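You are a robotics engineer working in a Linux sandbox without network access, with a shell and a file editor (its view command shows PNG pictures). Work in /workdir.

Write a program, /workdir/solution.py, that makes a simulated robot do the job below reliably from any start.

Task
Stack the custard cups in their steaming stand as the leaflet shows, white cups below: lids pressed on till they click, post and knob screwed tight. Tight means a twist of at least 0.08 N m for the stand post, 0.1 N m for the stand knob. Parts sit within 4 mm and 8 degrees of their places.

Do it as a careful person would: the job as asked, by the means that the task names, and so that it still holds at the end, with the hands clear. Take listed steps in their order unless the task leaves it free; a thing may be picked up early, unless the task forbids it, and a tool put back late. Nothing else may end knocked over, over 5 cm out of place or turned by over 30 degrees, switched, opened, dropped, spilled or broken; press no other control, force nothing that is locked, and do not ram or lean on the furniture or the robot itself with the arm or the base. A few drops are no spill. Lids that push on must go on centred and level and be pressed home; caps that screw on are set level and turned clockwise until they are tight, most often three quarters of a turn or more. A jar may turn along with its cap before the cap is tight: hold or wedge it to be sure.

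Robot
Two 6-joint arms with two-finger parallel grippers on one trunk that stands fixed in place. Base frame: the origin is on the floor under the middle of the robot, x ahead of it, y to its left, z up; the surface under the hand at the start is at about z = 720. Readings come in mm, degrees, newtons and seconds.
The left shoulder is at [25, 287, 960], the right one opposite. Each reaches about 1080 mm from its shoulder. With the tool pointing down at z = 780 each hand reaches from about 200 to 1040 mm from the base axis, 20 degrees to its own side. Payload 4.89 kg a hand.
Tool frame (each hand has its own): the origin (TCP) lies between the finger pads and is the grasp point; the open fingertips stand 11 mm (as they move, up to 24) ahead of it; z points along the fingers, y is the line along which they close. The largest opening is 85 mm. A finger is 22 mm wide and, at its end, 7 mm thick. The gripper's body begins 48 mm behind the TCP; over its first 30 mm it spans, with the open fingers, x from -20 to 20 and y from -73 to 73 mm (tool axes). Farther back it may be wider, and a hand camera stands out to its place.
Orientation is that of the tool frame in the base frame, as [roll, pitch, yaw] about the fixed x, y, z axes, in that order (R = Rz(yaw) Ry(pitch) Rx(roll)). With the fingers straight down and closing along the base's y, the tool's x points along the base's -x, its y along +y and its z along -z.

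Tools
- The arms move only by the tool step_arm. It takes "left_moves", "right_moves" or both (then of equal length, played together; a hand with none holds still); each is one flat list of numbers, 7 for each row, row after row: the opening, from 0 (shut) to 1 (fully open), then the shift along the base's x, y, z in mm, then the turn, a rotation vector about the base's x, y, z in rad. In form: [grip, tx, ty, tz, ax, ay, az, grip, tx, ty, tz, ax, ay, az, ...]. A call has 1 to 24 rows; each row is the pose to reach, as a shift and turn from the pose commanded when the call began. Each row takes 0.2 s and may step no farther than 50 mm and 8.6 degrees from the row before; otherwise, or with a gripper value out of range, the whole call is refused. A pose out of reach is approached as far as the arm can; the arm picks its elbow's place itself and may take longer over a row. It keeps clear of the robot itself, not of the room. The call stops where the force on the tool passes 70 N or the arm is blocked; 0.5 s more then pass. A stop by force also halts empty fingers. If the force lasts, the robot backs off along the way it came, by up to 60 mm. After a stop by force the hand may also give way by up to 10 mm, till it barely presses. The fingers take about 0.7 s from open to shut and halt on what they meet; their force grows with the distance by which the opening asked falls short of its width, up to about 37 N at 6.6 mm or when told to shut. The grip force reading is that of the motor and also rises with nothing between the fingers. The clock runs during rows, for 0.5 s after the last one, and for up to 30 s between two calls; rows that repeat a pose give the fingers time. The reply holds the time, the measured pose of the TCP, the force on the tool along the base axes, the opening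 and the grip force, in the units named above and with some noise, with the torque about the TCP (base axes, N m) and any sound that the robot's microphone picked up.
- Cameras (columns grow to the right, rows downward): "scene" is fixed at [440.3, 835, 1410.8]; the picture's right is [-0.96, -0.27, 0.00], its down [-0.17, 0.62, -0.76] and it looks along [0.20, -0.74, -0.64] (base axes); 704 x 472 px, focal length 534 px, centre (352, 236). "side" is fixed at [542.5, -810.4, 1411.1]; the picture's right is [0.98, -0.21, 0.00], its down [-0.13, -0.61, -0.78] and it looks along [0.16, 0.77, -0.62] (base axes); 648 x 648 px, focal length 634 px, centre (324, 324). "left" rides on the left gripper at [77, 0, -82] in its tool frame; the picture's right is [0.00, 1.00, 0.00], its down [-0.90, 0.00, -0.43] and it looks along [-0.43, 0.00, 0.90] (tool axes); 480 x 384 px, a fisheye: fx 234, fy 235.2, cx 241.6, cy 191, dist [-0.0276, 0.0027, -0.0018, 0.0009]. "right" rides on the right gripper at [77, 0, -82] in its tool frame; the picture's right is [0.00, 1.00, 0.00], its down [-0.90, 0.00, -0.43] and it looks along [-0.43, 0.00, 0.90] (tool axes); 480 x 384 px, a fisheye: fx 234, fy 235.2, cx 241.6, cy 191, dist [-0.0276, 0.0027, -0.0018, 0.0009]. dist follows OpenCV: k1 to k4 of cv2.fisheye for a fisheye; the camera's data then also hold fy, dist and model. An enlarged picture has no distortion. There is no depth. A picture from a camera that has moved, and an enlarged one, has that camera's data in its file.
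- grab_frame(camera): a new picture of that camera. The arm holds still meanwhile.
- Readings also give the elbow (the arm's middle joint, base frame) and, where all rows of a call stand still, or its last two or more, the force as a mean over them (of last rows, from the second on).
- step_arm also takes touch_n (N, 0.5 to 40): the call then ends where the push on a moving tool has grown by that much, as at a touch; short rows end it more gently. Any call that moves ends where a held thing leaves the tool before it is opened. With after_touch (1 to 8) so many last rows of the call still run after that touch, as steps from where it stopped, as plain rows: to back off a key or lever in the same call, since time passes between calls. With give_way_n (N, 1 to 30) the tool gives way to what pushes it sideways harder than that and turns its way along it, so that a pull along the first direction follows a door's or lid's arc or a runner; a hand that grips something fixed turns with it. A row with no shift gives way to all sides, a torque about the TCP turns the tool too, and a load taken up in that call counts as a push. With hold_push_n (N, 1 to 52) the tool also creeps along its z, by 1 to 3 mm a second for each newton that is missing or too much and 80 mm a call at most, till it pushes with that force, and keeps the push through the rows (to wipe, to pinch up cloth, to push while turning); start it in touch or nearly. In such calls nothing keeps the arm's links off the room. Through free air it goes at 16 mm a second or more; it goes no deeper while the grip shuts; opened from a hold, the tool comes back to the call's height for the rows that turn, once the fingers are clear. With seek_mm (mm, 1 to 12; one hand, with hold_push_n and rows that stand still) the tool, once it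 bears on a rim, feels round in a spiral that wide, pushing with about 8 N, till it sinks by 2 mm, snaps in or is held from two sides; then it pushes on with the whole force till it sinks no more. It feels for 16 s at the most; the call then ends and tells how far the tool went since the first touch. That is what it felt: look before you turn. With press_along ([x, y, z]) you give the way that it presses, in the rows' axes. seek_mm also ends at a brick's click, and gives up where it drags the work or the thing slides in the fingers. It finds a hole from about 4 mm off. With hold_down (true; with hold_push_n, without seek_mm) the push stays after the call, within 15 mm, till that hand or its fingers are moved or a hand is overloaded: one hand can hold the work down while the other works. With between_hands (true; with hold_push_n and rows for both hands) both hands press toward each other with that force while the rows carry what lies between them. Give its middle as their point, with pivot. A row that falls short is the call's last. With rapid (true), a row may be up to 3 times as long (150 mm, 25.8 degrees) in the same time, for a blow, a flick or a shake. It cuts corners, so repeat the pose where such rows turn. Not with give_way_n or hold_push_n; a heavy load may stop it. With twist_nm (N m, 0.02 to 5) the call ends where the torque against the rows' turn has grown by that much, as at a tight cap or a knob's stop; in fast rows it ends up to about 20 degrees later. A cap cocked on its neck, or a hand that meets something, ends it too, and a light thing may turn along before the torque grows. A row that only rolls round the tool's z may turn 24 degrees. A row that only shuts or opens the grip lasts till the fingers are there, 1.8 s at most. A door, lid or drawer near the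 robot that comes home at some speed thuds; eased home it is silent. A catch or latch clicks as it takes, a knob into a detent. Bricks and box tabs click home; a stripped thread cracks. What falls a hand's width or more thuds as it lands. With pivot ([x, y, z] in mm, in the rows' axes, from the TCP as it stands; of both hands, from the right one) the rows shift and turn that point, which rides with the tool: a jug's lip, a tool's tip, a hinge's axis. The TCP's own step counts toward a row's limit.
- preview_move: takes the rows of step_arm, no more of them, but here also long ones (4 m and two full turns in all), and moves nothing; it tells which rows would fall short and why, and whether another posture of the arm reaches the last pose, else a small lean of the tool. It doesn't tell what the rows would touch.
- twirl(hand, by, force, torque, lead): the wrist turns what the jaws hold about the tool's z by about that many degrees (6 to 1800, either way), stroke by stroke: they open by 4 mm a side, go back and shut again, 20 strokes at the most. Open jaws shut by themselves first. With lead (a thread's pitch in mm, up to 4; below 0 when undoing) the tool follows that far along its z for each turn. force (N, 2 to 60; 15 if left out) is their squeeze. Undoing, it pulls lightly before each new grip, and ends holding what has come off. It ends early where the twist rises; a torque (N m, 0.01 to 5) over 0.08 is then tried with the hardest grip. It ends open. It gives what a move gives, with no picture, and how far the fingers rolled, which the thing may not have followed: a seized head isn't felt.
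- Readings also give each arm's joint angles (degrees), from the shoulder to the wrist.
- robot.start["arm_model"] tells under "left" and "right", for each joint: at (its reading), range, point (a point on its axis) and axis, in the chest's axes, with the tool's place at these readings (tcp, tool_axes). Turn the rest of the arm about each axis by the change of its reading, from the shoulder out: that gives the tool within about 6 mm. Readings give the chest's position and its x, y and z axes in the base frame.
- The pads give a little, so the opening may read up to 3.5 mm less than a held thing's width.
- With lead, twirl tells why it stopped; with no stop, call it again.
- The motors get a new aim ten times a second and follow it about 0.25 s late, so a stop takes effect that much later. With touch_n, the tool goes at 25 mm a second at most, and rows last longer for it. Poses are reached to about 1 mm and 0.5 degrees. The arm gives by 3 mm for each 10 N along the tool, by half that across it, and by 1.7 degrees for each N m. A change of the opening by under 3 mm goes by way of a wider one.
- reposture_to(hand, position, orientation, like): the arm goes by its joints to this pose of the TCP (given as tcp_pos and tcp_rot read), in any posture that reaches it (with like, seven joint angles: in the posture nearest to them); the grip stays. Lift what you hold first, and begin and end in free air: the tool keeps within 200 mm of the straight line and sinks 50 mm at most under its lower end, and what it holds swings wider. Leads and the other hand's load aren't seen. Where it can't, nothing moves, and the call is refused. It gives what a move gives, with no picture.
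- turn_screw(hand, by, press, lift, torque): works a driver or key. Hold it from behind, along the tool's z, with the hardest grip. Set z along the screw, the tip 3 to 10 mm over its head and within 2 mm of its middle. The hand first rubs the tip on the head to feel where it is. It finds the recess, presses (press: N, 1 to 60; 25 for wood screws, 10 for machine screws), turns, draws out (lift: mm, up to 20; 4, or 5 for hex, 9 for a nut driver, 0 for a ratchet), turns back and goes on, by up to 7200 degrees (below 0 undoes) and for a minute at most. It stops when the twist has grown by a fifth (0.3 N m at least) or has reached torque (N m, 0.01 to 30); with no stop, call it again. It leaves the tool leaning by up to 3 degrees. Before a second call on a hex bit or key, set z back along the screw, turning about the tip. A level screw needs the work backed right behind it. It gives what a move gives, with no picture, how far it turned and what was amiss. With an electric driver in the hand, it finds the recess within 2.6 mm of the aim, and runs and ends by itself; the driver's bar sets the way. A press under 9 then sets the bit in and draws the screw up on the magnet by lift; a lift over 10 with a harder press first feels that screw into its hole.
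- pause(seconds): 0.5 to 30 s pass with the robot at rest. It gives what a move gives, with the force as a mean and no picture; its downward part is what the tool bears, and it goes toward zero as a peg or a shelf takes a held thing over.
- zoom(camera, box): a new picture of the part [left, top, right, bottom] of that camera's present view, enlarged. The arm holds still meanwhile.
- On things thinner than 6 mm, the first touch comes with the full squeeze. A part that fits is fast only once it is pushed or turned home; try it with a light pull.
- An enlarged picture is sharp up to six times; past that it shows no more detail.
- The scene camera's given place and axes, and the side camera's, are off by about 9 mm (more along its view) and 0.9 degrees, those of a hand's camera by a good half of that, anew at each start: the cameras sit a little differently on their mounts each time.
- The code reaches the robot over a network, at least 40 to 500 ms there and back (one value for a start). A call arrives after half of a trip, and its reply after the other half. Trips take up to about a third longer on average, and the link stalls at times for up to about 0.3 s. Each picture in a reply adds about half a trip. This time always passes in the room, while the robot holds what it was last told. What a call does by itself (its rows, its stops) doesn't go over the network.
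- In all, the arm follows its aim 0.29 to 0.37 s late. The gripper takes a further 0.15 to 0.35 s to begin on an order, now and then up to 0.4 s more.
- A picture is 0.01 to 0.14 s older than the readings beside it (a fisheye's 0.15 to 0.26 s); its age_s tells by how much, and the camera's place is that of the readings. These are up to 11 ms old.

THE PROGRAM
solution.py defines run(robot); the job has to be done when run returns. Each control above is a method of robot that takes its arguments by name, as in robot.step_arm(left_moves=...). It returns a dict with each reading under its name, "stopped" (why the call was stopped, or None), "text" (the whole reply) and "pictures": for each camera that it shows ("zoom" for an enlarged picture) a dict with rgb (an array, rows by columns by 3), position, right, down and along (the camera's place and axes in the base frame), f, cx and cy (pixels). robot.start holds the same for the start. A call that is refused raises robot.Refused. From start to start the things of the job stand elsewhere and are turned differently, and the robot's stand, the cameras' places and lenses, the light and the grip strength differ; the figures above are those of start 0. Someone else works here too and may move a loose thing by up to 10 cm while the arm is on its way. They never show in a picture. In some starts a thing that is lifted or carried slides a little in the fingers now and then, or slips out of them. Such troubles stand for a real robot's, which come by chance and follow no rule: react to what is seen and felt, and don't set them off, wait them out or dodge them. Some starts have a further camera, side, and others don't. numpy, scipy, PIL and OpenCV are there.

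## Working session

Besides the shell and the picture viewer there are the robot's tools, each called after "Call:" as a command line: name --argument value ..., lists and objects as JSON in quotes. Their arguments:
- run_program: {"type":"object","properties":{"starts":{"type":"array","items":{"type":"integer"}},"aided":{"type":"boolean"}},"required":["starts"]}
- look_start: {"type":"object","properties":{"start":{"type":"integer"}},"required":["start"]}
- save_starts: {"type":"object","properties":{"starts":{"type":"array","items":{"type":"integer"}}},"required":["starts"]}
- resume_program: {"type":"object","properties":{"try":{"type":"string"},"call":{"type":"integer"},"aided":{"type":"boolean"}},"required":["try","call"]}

Start 0 reads:
clock: 0.0
left_tcp_pos: [538.6, 155.8, 1011.1]
left_tcp_rot: [-180.0, 0.0, -179.9]
left_ft_force: [-0.8, 0.0, 0.3]
left_wrist_torque: [0.02, 0.0, -0.01]
left_opening: 85.2
left_gripper_force: 0.0
left_joint angles: [14.7, 8.0, 0.0, 101.0, 109.0, 90.0, 14.8]
left_elbow: [115.6, 400.0, 1383.4]
right_tcp_pos: [627.2, -343.2, 1061.3]
right_tcp_rot: [180.0, 0.0, -180.0]
right_ft_force: [0.1, 0.3, -0.2]
right_wrist_torque: [0.02, 0.01, 0.0]
right_opening: 85.1
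right_gripper_force: 0.0
right_joint angles: [-5.8, 9.7, 0.0, 91.4, 101.1, 90.0, -5.9]
right_elbow: [131.0, -419.9, 1378.3]
chest position: [0.0, -0.0, 960.1]
chest axes: [[1.0, 0.0004, 0.0], [-0.0004, 1.0, 0.0], [0.0, 0.0, 1.0]]
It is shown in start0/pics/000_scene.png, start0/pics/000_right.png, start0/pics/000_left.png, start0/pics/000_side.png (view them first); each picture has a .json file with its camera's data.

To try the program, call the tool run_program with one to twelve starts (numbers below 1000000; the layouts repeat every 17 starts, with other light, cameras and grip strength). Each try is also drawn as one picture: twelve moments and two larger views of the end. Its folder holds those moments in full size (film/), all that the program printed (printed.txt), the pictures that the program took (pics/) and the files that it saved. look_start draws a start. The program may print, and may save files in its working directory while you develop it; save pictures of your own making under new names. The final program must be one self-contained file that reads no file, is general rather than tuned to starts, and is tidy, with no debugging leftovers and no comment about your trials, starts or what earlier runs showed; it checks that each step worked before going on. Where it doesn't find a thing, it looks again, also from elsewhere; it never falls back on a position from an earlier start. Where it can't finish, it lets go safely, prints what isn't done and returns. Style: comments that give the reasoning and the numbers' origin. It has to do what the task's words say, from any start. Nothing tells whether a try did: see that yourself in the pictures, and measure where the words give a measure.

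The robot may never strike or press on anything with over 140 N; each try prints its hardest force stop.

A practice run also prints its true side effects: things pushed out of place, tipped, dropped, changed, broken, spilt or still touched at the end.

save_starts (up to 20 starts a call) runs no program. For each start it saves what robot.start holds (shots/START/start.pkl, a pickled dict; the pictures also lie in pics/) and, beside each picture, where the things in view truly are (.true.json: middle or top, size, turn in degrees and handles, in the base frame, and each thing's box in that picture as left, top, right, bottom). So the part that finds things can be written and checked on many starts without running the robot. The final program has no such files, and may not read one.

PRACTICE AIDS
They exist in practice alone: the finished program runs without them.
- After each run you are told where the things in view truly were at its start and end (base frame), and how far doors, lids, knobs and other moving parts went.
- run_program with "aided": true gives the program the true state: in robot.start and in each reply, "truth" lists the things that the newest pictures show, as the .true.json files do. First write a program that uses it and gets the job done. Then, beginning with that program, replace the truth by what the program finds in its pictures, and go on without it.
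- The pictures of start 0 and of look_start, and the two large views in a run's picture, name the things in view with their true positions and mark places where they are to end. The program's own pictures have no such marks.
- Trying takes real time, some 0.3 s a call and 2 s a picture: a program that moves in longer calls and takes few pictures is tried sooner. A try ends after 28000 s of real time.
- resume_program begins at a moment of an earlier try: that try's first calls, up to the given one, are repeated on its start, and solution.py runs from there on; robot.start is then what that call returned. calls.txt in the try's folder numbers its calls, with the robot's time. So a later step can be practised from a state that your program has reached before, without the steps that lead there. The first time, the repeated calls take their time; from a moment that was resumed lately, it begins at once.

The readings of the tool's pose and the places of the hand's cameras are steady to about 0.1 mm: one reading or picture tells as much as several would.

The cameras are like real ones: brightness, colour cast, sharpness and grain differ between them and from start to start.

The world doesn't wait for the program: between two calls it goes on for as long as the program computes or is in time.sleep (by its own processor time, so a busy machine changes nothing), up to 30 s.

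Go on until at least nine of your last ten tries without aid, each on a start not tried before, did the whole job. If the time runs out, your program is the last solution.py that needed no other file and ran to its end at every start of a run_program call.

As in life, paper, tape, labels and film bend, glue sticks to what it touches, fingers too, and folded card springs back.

```bash
cd /workdir; ls -laR . | head -50; cat start0/pics/*.json; nproc; free -g; python3 -V; pip list 2>/dev/null
```

```text
.:
total 16
drwxr-xr-x  4 agent agent 4096 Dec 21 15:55 .
drwxr-xr-x 22 root  root  4096 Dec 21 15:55 ..
drwxr-xr-x  2 agent agent 4096 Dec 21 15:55 pics
drwxr-xr-x  3 agent agent 4096 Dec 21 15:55 start0

./pics:
total 8
drwxr-xr-x 2 agent agent 4096 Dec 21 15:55 .
drwxr-xr-x 4 agent agent 4096 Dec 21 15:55 ..

./start0:
total 12
drwxr-xr-x 3 agent agent 4096 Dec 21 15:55 .
drwxr-xr-x 4 agent agent 4096 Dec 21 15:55 ..
drwxr-xr-x 2 agent agent 4096 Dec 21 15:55 pics

./start0/pics:
total 1564
drwxr-xr-x 2 agent agent   4096 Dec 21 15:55 .
drwxr-xr-x 3 agent agent   4096 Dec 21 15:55 ..
-rw-r--r-- 1 agent agent    267 Jan  1  1970 000_left.json
-rw-r--r-- 1 agent agent 254954 Jan  1  1970 000_left.png
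-rw-r--r-- 1 agent agent    269 Jan  1  1970 000_right.json
-rw-r--r-- 1 agent agent 267736 Jan  1  1970 000_right.png
-rw-r--r-- 1 agent agent    195 Jan  1  1970 000_scene.json
-rw-r--r-- 1 agent agent 500632 Jan  1  1970 000_scene.png
-rw-r--r-- 1 agent agent    196 Jan  1  1970 000_side.json
-rw-r--r-- 1 agent agent 542483 Jan  1  1970 000_side.png
{"position": [462.5, 156.0, 1093.0], "right": [-0.0003, 1.0, 0.0005], "down": [0.9023, 0.0, 0.4311], "along": [0.4311, 0.0006, -0.9023], "f": 234.0, "cx": 241.6, "cy": 191.0, "fy": 235.2, "dist": [-0.0276, 0.0027, -0.0018, 0.0009], "model": "fisheye", "age_s": 0.251}{"position": [549.5, -342.3, 1143.0], "right": [0.0005, 1.0, 0.0006], "down": [0.9024, -0.0007, 0.431], "along": [0.431, 0.0004, -0.9024], "f": 234.0, "cx": 241.6, "cy": 191.0, "fy": 235.2, "dist": [-0.0276, 0.0027, -0.0018, 0.0009], "model": "fisheye", "age_s": 0.218}{"position": [440.3, 835.0, 1410.8], "right": [-0.9634, -0.2682, 0.0], "down": [-0.173, 0.6212, -0.7643], "along": [0.205, -0.7363, -0.6448], "f": 533.5, "cx": 352.0, "cy": 236.0, "age_s": 0.021}{"position": [542.5, -810.4, 1411.1], "right": [0.9776, -0.2104, 0.0], "down": [-0.1308, -0.608, -0.7831], "along": [0.1647, 0.7656, -0.6219], "f": 634.3, "cx": 324.0, "cy": 324.0, "age_s": 0.018}2
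               total        used        free      shared  buff/cache   available
Mem:               3           0           3           0           0           3
Swap:              0           0           0
Python 3.13.15
```

View /workdir/start0/pics/000_scene.png

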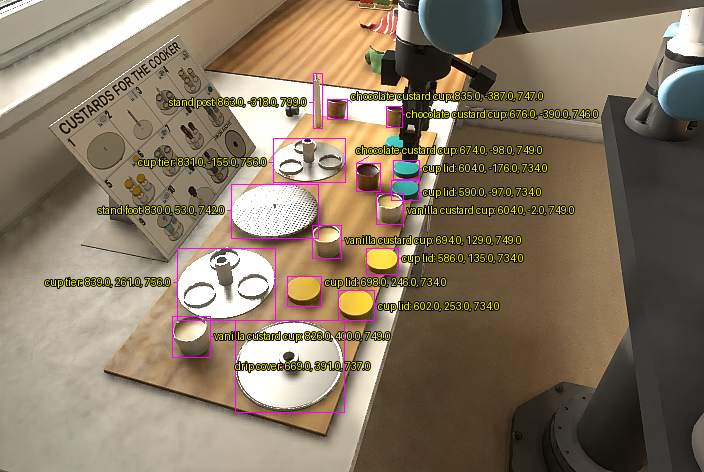

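View /workdir/start0/pics/000_side.png

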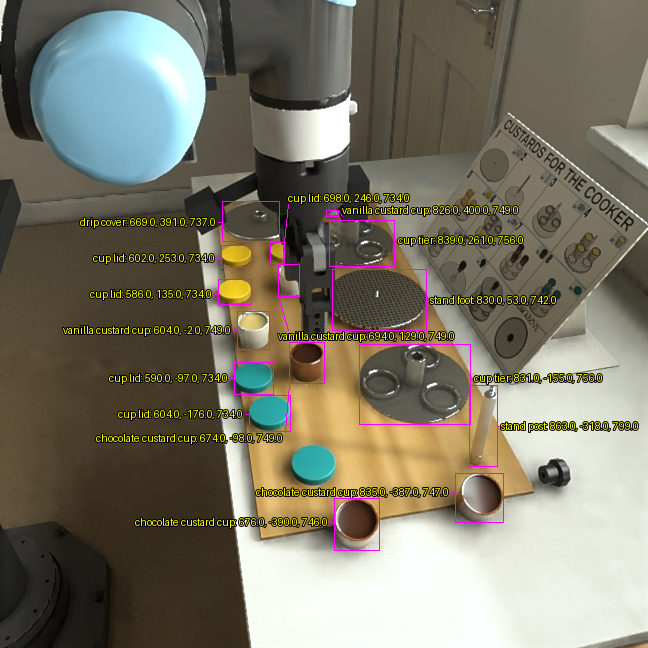

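View /workdir/start0/pics/000_left.png

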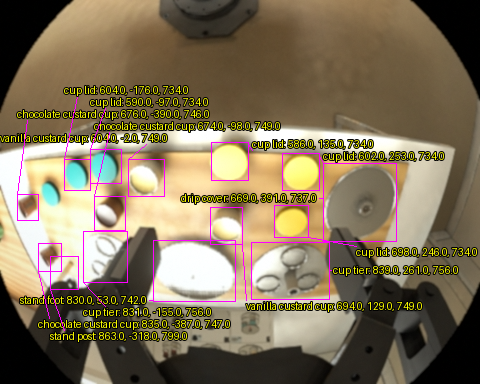

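View /workdir/start0/pics/000_right.png

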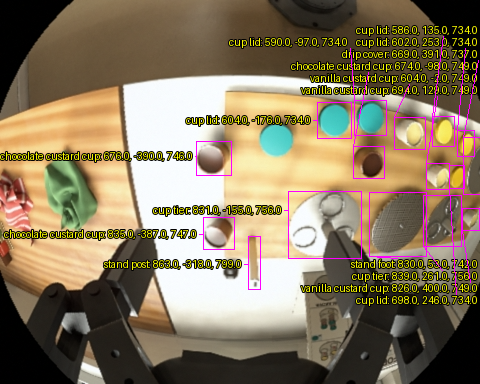

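Call:
save_starts --starts '[0,1,2,3,4,5,6,7,8,9,10,11,12,13,14,15,16]'

```text
shots/0: start.pkl, pics/000_scene.true.json, pics/000_right.true.json, pics/000_left.true.json, pics/000_side.true.json
shots/1: start.pkl, pics/000_scene.true.json, pics/000_right.true.json, pics/000_left.true.json, pics/000_side.true.json
shots/2: start.pkl, pics/000_scene.true.json, pics/000_right.true.json, pics/000_left.true.json, pics/000_side.true.json
shots/3: start.pkl, pics/000_scene.true.json, pics/000_right.true.json, pics/000_left.true.json, pics/000_side.true.json
shots/4: start.pkl, pics/000_scene.true.json, pics/000_right.true.json, pics/000_left.true.json, pics/000_side.true.json
shots/5: start.pkl, pics/000_scene.true.json, pics/000_right.true.json, pics/000_left.true.json, pics/000_side.true.json
shots/6: start.pkl, pics/000_scene.true.json, pics/000_right.true.json, pics/000_left.true.json, pics/000_side.true.json
shots/7: start.pkl, pics/000_scene.true.json, pics/000_right.true.json, pics/000_left.true.json, pics/000_side.true.json
shots/8: start.pkl, pics/000_scene.true.json, pics/000_right.true.json, pics/000_left.true.json, pics/000_side.true.json
shots/9: start.pkl, pics/000_scene.true.json, pics/000_right.true.json, pics/000_left.true.json, pics/000_side.true.json
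shots/10: start.pkl, pics/000_scene.true.json, pics/000_right.true.json, pics/000_left.true.json, pics/000_side.true.json
shots/11: start.pkl, pics/000_scene.true.json, pics/000_right.true.json, pics/000_left.true.json, pics/000_side.true.json
shots/12: start.pkl, pics/000_scene.true.json, pics/000_right.true.json, pics/000_left.true.json, pics/000_side.true.json
shots/13: start.pkl, pics/000_scene.true.json, pics/000_right.true.json, pics/000_left.true.json, pics/000_side.true.json
shots/14: start.pkl, pics/000_scene.true.json, pics/000_right.true.json, pics/000_left.true.json, pics/000_side.true.json
shots/15: start.pkl, pics/000_scene.true.json, pics/000_right.true.json, pics/000_left.true.json, pics/000_side.true.json
shots/16: start.pkl, pics/000_scene.true.json, pics/000_right.true.json, pics/000_left.true.json, pics/000_side.true.json
```

```bash
cd /workdir; cat > solution.py <<'EOF'
def run(robot):
    print(robot.start.keys())
    print(robot.start['text'])
    print(robot.start.get('truth'))
    print(robot.start['arm_model'])
    print([m for m in dir(robot) if not m.startswith('__')])
    r=robot.zoom(camera='scene', box=[40,25,270,270])
    print(r['text'])
    print({k:v for k,v in r['pictures']['zoom'].items() if k!='rgb'}, r['pictures']['zoom']['rgb'].shape)
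    r=robot.zoom(camera='side', box=[410,100,648,380])
    r=robot.zoom(camera='scene', box=[170,180,340,330])
    r=robot.zoom(camera='scene', box=[260,60,420,200])
    r=robot.zoom(camera='side', box=[350,330,590,560])
    r=robot.zoom(camera='scene', box=[220,210,410,420])
    r=robot.zoom(camera='left', box=[180,120,340,280])
    print({k:v for k,v in r['pictures']['zoom'].items() if k!='rgb'}, r['pictures']['zoom']['rgb'].shape)
    r=robot.grab_frame(camera='left')
    print(r['text'])
    print({k:v for k,v in r['pictures']['left'].items() if k!='rgb'})
EOF
```

```text
(no output)
```

Call:
run_program --starts '[0]' --aided true

```text
start 0: the program ran to its end; ended at 5 s after 8 calls; force stops 0; side effects: none; picture: runs/002_start0/film.png
truly, at the start (base frame, mm): stand foot middle [830.0, 53.0, 742.0], turned -91.0 degrees; cup tier middle [839.0, 261.0, 756.0], turned -91.0 degrees; vanilla custard cup middle [826.0, 400.0, 749.0], turned -70.0 degrees; vanilla custard cup middle [694.0, 129.0, 749.0], turned -91.0 degrees; vanilla custard cup middle [604.0, -2.0, 749.0], turned 101.0 degrees; cup tier middle [831.0, -155.0, 756.0], turned -91.0 degrees; chocolate custard cup middle [674.0, -98.0, 749.0], turned -3.0 degrees; chocolate custard cup middle [835.0, -387.0, 747.0], turned -125.0 degrees; chocolate custard cup middle [676.0, -390.0, 746.0], turned 133.0 degrees; drip cover middle [669.0, 391.0, 737.0], turned -91.0 degrees; stand post middle [863.0, -318.0, 799.0], turned -91.0 degrees; cup lid middle [602.0, 253.0, 734.0], turned -120.0 degrees; cup lid middle [586.0, 135.0, 734.0], turned 117.0 degrees; cup lid middle [698.0, 246.0, 734.0], turned 113.0 degrees; cup lid middle [590.0, -97.0, 734.0], turned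 166.0 degrees; cup lid middle [604.0, -176.0, 734.0], turned -91.0 degrees
truly, at the end (base frame, mm): stand foot middle [830.0, 53.0, 742.0], turned -91.0 degrees; cup tier middle [839.0, 261.0, 756.0], turned -91.0 degrees; vanilla custard cup middle [826.0, 400.0, 749.0], turned -70.0 degrees; vanilla custard cup middle [694.0, 129.0, 749.0], turned -91.0 degrees; vanilla custard cup middle [604.0, -2.0, 749.0], turned 101.0 degrees; cup tier middle [831.0, -155.0, 756.0], turned -91.0 degrees; chocolate custard cup middle [674.0, -98.0, 749.0], turned -3.0 degrees; chocolate custard cup middle [835.0, -387.0, 747.0], turned -125.0 degrees; chocolate custard cup middle [676.0, -390.0, 746.0], turned 133.0 degrees; drip cover middle [669.0, 391.0, 737.0], turned -91.0 degrees; stand post middle [863.0, -318.0, 799.0], turned -91.0 degrees; cup lid middle [602.0, 253.0, 734.0], turned -120.0 degrees; cup lid middle [586.0, 135.0, 734.0], turned 117.0 degrees; cup lid middle [698.0, 246.0, 734.0], turned 113.0 degrees; cup lid middle [590.0, -97.0, 734.0], turned 166.0 degrees; cup lid middle [604.0, -176.0, 734.0], turned -91.0 degrees
': 166.0, 'tilt': 0, 'foot_top_z': [728.0, 740.0]}, {'name': 'cup lid', 'centre': [604.0, -176.0, 734.0], 'size': [60.0, 60.0, 12.0], 'yaw': -91.0, 'tilt': 0, 'foot_top_z': [728.0, 740.0]}]
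{'left': {'at': [14.73, 8.02, 0.0, 100.99, 109.04, 89.99, 14.77], 'range': [[-170.0, 170.0], [-95.0, 112.0], [0.0, 0.0], [2.0, 164.0], [-66.0, 273.0], [-170.0, 170.0], [-175.0, 175.0]], 'point': [[60.0, 420.0, 0.0], [24.9, 286.5, 0.0], [24.9, 286.5, 0.0], [115.6, 398.1, 420.8], [474.0, 303.9, 293.1], [441.8, 181.1, 293.1], [538.5, 155.6, 193.2]], 'axis': [[0.0, 0.0, -1.0], [0.2542, 0.9671, 0.0], [0.0, 0.0, 0.0], [0.2542, 0.9671, 0.0], [-0.2542, -0.9671, 0.0], [0.9671, -0.2542, 0.0004], [-0.0004, 0.0003, 1.0]], 'slides': [False, False, False, False, False, False, False], 'tcp': [538.6, 155.6, 51.1], 'tool_axes': [[-1.0, -0.0006, -0.0004], [-0.0006, 1.0, -0.0003], [0.0004, -0.0003, -1.0]]}, 'right': {'at': [-5.85, 9.71, 0.0, 91.41, 101.12, 90.01, -5.87], 'range': [[-170.0, 170.0], [-95.0, 112.0], [0.0, 0.0], [2.0, 164.0], [-66.0, 273.0], [-170.0, 170.0], [-175.0, 175.0]], 'point': [[60.0, -420.0, 0.0], [74.1, -282.7, 0.0], [74.1, -282.7, 0.0], [132.0, -420.3, 418.9], [514.6, -459.5, 343.4], [527.6, -333.2, 343.4], [627.1, -343.4, 243.4]], 'axis': [[0.0, 0.0, 1.0], [0.1019, 0.9948, 0.0], [0.0, 0.0, 0.0], [0.1019, 0.9948, 0.0], [-0.1019, -0.9948, 0.0], [-0.9948, 0.1019, 0.0], [0.0, -0.0002, -1.0]], 'slides': [False, False, False, False, False, False, False], 'tcp': [627.1, -343.4, 101.3], 'tool_axes': [[-1.0, -0.0004, 0.0], [-0.0004, 1.0, -0.0002], [0.0, -0.0002, -1.0]]}}
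['Refused', '_answer', '_n', 'start']
1.93 times; it has an f, cx and cy of its own
{'position': array([ 440.3,  835. , 1410.8]), 'right': array([-0.9634, -0.2682,  0.    ]), 'down': array([-0.173 ,  0.6212, -0.7643]), 'along': array([ 0.205 , -0.7363, -0.6448]), 'f': 1027.8, 'cx': 678.1, 'cy': 406.5, 'age_s': 0.042} (472, 704, 3)
{'position': array([ 462.5,  155.9, 1093. ]), 'right': array([-4.e-04,  1.e+00,  5.e-04]), 'down': array([0.9023, 0.    , 0.4312]), 'along': array([ 4.312e-01,  6.000e-04, -9.023e-01]), 'f': 628.1, 'cx': 179.6, 'cy': 210.1, 'age_s': 0.248} (480, 480, 3)
taken
{'position': array([ 462.5,  155.9, 1093. ]), 'right': array([-4.e-04,  1.e+00,  5.e-04]), 'down': array([0.9023, 0.    , 0.4311]), 'along': array([ 4.311e-01,  6.000e-04, -9.023e-01]), 'f': 234.0, 'cx': 241.6, 'cy': 191.0, 'fy': 235.2, 'dist': array([-0.0276,  0.0027, -0.0018,  0.0009]), 'model': 'fisheye', 'age_s': 0.224}
```

```bash
cd /workdir; ls -R runs/002_start0; cat runs/002_start0/printed.txt | head -60; cat runs/002_start0/calls.txt; cat shots/0/pics/000_scene.true.json; python3 -c "
import numpy, scipy, cv2, PIL; print(numpy.__version__, scipy.__version__, cv2.__version__, PIL.__version__)"; python3 -c "import matplotlib; print(matplotlib.__version__)"
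```

```text
runs/002_start0:
calls.txt
film
film.png
pics
printed.txt
solution.py

runs/002_start0/film:
00_0s.png
01_0s.png
02_0s.png
03_0s.png
04_0s.png
05_0s.png
06_5s.png
07_5s.png
08_5s.png
09_5s.png
10_5s.png
11_5s.png

runs/002_start0/pics:
000_left.json
000_left.png
000_right.json
000_right.png
000_scene.json
000_scene.png
000_side.json
000_side.png
001_zoom.json
001_zoom.png
002_zoom.json
002_zoom.png
003_zoom.json
003_zoom.png
004_zoom.json
004_zoom.png
005_zoom.json
005_zoom.png
006_zoom.json
006_zoom.png
007_zoom.json
007_zoom.png
008_left.json
008_left.png
dict_keys(['stopped', 'text', 'clock', 'left_tcp_pos', 'left_tcp_rot', 'left_ft_force', 'left_wrist_torque', 'left_opening', 'left_gripper_force', 'left_joint angles', 'left_elbow', 'right_tcp_pos', 'right_tcp_rot', 'right_ft_force', 'right_wrist_torque', 'right_opening', 'right_gripper_force', 'right_joint angles', 'right_elbow', 'chest position', 'chest axes', 'truth', 'pictures', 'arm_model'])
clock: 0.0
left_tcp_pos: [538.6, 155.8, 1011.1]
left_tcp_rot: [-180.0, 0.0, -179.9]
left_ft_force: [-0.8, 0.0, 0.3]
left_wrist_torque: [0.02, 0.0, -0.01]
left_opening: 85.2
left_gripper_force: 0.0
left_joint angles: [14.7, 8.0, 0.0, 101.0, 109.0, 90.0, 14.8]
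left_elbow: [115.6, 400.0, 1383.4]
right_tcp_pos: [627.2, -343.2, 1061.3]
right_tcp_rot: [180.0, 0.0, -180.0]
right_ft_force: [0.1, 0.3, -0.2]
right_wrist_torque: [0.02, 0.01, 0.0]
right_opening: 85.1
right_gripper_force: 0.0
right_joint angles: [-5.8, 9.7, 0.0, 91.4, 101.1, 90.0, -5.9]
right_elbow: [131.0, -419.9, 1378.3]
chest position: [0.0, -0.0, 960.1]
chest axes: [[1.0, 0.0004, 0.0], [-0.0004, 1.0, 0.0], [0.0, 0.0, 1.0]]
[{'name': 'stand foot', 'centre': [830.0, 53.0, 742.0], 'size': [176.0, 176.0, 28.0], 'yaw': -91.0, 'tilt': 0, 'foot_top_z': [728.0, 756.0]}, {'name': 'cup tier', 'centre': [839.0, 261.0, 756.0], 'size': [170.0, 166.0, 56.0], 'yaw': -91.0, 'tilt': 0, 'foot_top_z': [728.0, 784.0]}, {'name': 'vanilla custard cup', 'centre': [826.0, 400.0, 749.0], 'size': [52.0, 52.0, 42.0], 'yaw': -70.0, 'tilt': 0, 'foot_top_z': [728.0, 770.0]}, {'name': 'vanilla custard cup', 'centre': [694.0, 129.0, 749.0], 'size': [52.0, 52.0, 42.0], 'yaw': -91.0, 'tilt': 0, 'foot_top_z': [728.0, 770.0]}, {'name': 'vanilla custard cup', 'centre': [604.0, -2.0, 749.0], 'size': [52.0, 52.0, 42.0], 'yaw': 101.0, 'tilt': 0, 'foot_top_z': [728.0, 770.0]}, {'name': 'cup tier', 'centre': [831.0, -155.0, 756.0], 'size': [170.0, 166.0, 56.0], 'yaw': -91.0, 'tilt': 0, 'foot_top_z': [728.0, 784.0]}, {'name': 'chocolate custard cup', 'centre': [674.0, -98.0, 749.0], 'size': [52.0, 52.0, 42.0], 'yaw': -3.0, 'tilt': 0, 'foot_top_z': [728.0, 770.0]}, {'name': 'chocolate custard cup', 'centre': [835.0, -387.0, 747.0], 'size': [52.0, 52.0, 42.0], 'yaw': -125.0, 'tilt': 19, 'foot_top_z': [715.0, 778.0]}, {'name': 'chocolate custard cup', 'centre': [676.0, -390.0, 746.0], 'size': [52.0, 52.0, 42.0], 'yaw': 133.0, 'tilt': 14, 'foot_top_z': [716.0, 775.0]}, {'name': 'drip cover', 'centre': [669.0, 391.0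, 737.0], 'size': [166.0, 162.0, 18.0], 'yaw': -91.0, 'tilt': 0, 'foot_top_z': [728.0, 746.0]}, {'name': 'stand post', 'centre': [863.0, -318.0, 799.0], 'size': [16.0, 16.0, 143.0], 'yaw': -91.0, 'tilt': 0, 'foot_top_z': [728.0, 871.0]}, {'name': 'cup lid', 'centre': [602.0, 253.0, 734.0], 'size': [60.0, 60.0, 12.0], 'yaw': -120.0, 'tilt': 0, 'foot_top_z': [728.0, 740.0]}, {'name': 'cup lid', 'centre': [586.0, 135.0, 734.0], 'size': [60.0, 60.0, 12.0], 'yaw': 117.0, 'tilt': 0, 'foot_top_z': [728.0, 740.0]}, {'name': 'cup lid', 'centre': [698.0, 246.0, 734.0], 'size': [60.0, 60.0, 12.0], 'yaw': 113.0, 'tilt': 0, 'foot_top_z': [728.0, 740.0]}, {'name': 'cup lid', 'centre': [590.0, -97.0, 734.0], 'size': [60.0, 60.0, 12.0], 'yaw': 166.0, 'tilt': 0, 'foot_top_z': [728.0, 740.0]}, {'name': 'cup lid', 'centre': [604.0, -176.0, 734.0], 'size': [60.0, 60.0, 12.0], 'yaw': -91.0, 'tilt': 0, 'foot_top_z': [728.0, 740.0]}]
{'left': {'at': [14.73, 8.02, 0.0, 100.99, 109.04, 89.99, 14.77], 'range': [[-170.0, 170.0], [-95.0, 112.0], [0.0, 0.0], [2.0, 164.0], [-66.0, 273.0], [-170.0, 170.0], [-175.0, 175.0]], 'point': [[60.0, 420.0, 0.0], [24.9, 286.5, 0.0], [24.9, 286.5, 0.0], [115.6, 398.1, 420.8], [474.0, 303.9, 293.1], [441.8, 181.1, 293.1], [538.5, 155.6, 193.2]], 'axis': [[0.0, 0.0, -1.0], [0.2542, 0.9671, 0.0], [0.0, 0.0, 0.0], [0.2542, 0.9671, 0.0], [-0.2542, -0.9671, 0.0], [0.9671, -0.2542, 0.0004], [-0.0004, 0.0003, 1.0]], 'slides': [False, False, False, False, False, False, False], 'tcp': [538.6, 155.6, 51.1], 'tool_axes': [[-1.0, -0.0006, -0.0004], [-0.0006, 1.0, -0.0003], [0.0004, -0.0003, -1.0]]}, 'right': {'at': [-5.85, 9.71, 0.0, 91.41, 101.12, 90.01, -5.87], 'range': [[-170.0, 170.0], [-95.0, 112.0], [0.0, 0.0], [2.0, 164.0], [-66.0, 273.0], [-170.0, 170.0], [-175.0, 175.0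]], 'point': [[60.0, -420.0, 0.0], [74.1, -282.7, 0.0], [74.1, -282.7, 0.0], [132.0, -420.3, 418.9], [514.6, -459.5, 343.4], [527.6, -333.2, 343.4], [627.1, -343.4, 243.4]], 'axis': [[0.0, 0.0, 1.0], [0.1019, 0.9948, 0.0], [0.0, 0.0, 0.0], [0.1019, 0.9948, 0.0], [-0.1019, -0.9948, 0.0], [-0.9948, 0.1019, 0.0], [0.0, -0.0002, -1.0]], 'slides': [False, False, False, False, False, False, False], 'tcp': [627.1, -343.4, 101.3], 'tool_axes': [[-1.0, -0.0004, 0.0], [-0.0004, 1.0, -0.0002], [0.0, -0.0002, -1.0]]}}
['Refused', '_answer', '_n', 'start']
1.93 times; it has an f, cx and cy of its own
{'position': array([ 440.3,  835. , 1410.8]), 'right': array([-0.9634, -0.2682,  0.    ]), 'down': array([-0.173 ,  0.6212, -0.7643]), 'along': array([ 0.205 , -0.7363, -0.6448]), 'f': 1027.8, 'cx': 678.1, 'cy': 406.5, 'age_s': 0.042} (472, 704, 3)
{'position': array([ 462.5,  155.9, 1093. ]), 'right': array([-4.e-04,  1.e+00,  5.e-04]), 'down': array([0.9023, 0.    , 0.4312]), 'along': array([ 4.312e-01,  6.000e-04, -9.023e-01]), 'f': 628.1, 'cx': 179.6, 'cy': 210.1, 'age_s': 0.248} (480, 480, 3)
taken
{'position': array([ 462.5,  155.9, 1093. ]), 'right': array([-4.e-04,  1.e+00,  5.e-04]), 'down': array([0.9023, 0.    , 0.4311]), 'along': array([ 4.311e-01,  6.000e-04, -9.023e-01]), 'f': 234.0, 'cx': 241.6, 'cy': 191.0, 'fy': 235.2, 'dist': array([-0.0276,  0.0027, -0.0018,  0.0009]), 'model': 'fisheye', 'age_s': 0.224}
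1 0.2 s zoom
2 0.8 s zoom
3 1.4 s zoom
4 1.9 s zoom
5 2.6 s zoom
6 3.2 s zoom
7 3.8 s zoom
8 4.4 s grab_frame
{"time_s": 0.0, "things": [{"name": "stand foot", "centre": [830.0, 53.0, 742.0], "size": [176.0, 176.0, 28.0], "yaw": -91.0, "tilt": 0, "foot_top_z": [728.0, 756.0], "box": [231, 184, 318, 238]}, {"name": "cup tier", "centre": [839.0, 261.0, 756.0], "size": [170.0, 166.0, 56.0], "yaw": -91.0, "tilt": 0, "foot_top_z": [728.0, 784.0], "box": [177, 248, 275, 320]}, {"name": "vanilla custard cup", "centre": [826.0, 400.0, 749.0], "size": [52.0, 52.0, 42.0], "yaw": -70.0, "tilt": 0, "foot_top_z": [728.0, 770.0], "box": [172, 316, 210, 357]}, {"name": "vanilla custard cup", "centre": [694.0, 129.0, 749.0], "size": [52.0, 52.0, 42.0], "yaw": -91.0, "tilt": 0, "foot_top_z": [728.0, 770.0], "box": [312, 225, 341, 258]}, {"name": "vanilla custard cup", "centre": [604.0, -2.0, 749.0], "size": [52.0, 52.0, 42.0], "yaw": 101.0, "tilt": 0, "foot_top_z": [728.0, 770.0], "box": [376, 193, 403, 224]}, {"name": "cup tier", "centre": [831.0, -155.0, 756.0], "size": [170.0, 166.0, 56.0], "yaw": -91.0, "tilt": 0, "foot_top_z": [728.0, 784.0], "box": [273, 138, 345, 182]}, {"name": "chocolate custard cup", "centre": [674.0, -98.0, 749.0], "size": [52.0, 52.0, 42.0], "yaw": -3.0, "tilt": 0, "foot_top_z": [728.0, 770.0], "box": [356, 163, 380, 191]}, {"name": "chocolate custard cup", "centre": [835.0, -387.0, 747.0], "size": [52.0, 52.0, 42.0], "yaw": -125.0, "tilt": 19, "foot_top_z": [715.0, 778.0], "box": [327, 99, 347, 119]}, {"name": "chocolate custard cup", "centre": [676.0, -390.0, 746.0], "size": [52.0, 52.0, 42.0], "yaw": 133.0, "tilt": 14, "foot_top_z": [716.0, 775.0], "box": [386, 106, 402, 127]}, {"name": "drip cover", "centre": [669.0, 391.0, 737.0], "size": [166.0, 162.0,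 18.0], "yaw": -91.0, "tilt": 0, "foot_top_z": [728.0, 746.0], "box": [235, 320, 344, 412]}, {"name": "stand post", "centre": [863.0, -318.0, 799.0], "size": [16.0, 16.0, 143.0], "yaw": -91.0, "tilt": 0, "foot_top_z": [728.0, 871.0], "box": [313, 73, 322, 128]}, {"name": "cup lid", "centre": [602.0, 253.0, 734.0], "size": [60.0, 60.0, 12.0], "yaw": -120.0, "tilt": 0, "foot_top_z": [728.0, 740.0], "box": [338, 290, 374, 320]}, {"name": "cup lid", "centre": [586.0, 135.0, 734.0], "size": [60.0, 60.0, 12.0], "yaw": 117.0, "tilt": 0, "foot_top_z": [728.0, 740.0], "box": [366, 248, 398, 274]}, {"name": "cup lid", "centre": [698.0, 246.0, 734.0], "size": [60.0, 60.0, 12.0], "yaw": 113.0, "tilt": 0, "foot_top_z": [728.0, 740.0], "box": [287, 276, 321, 306]}, {"name": "cup lid", "centre": [590.0, -97.0, 734.0], "size": [60.0, 60.0, 12.0], "yaw": 166.0, "tilt": 0, "foot_top_z": [728.0, 740.0], "box": [391, 180, 419, 200]}, {"name": "cup lid", "centre": [604.0, -176.0, 734.0], "size": [60.0, 60.0, 12.0], "yaw": -91.0, "tilt": 0, "foot_top_z": [728.0, 740.0], "box": [393, 160, 419, 179]}]}2.3.5 1.16.1 4.12.0 12.3.0Traceback (most recent call last):
  File "<string>", line 1, in <module>
    import matplotlib; print(matplotlib.__version__)
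    ^^^^^^^^^^^^^^^^^
ModuleNotFoundError: No module named 'matplotlib'
```

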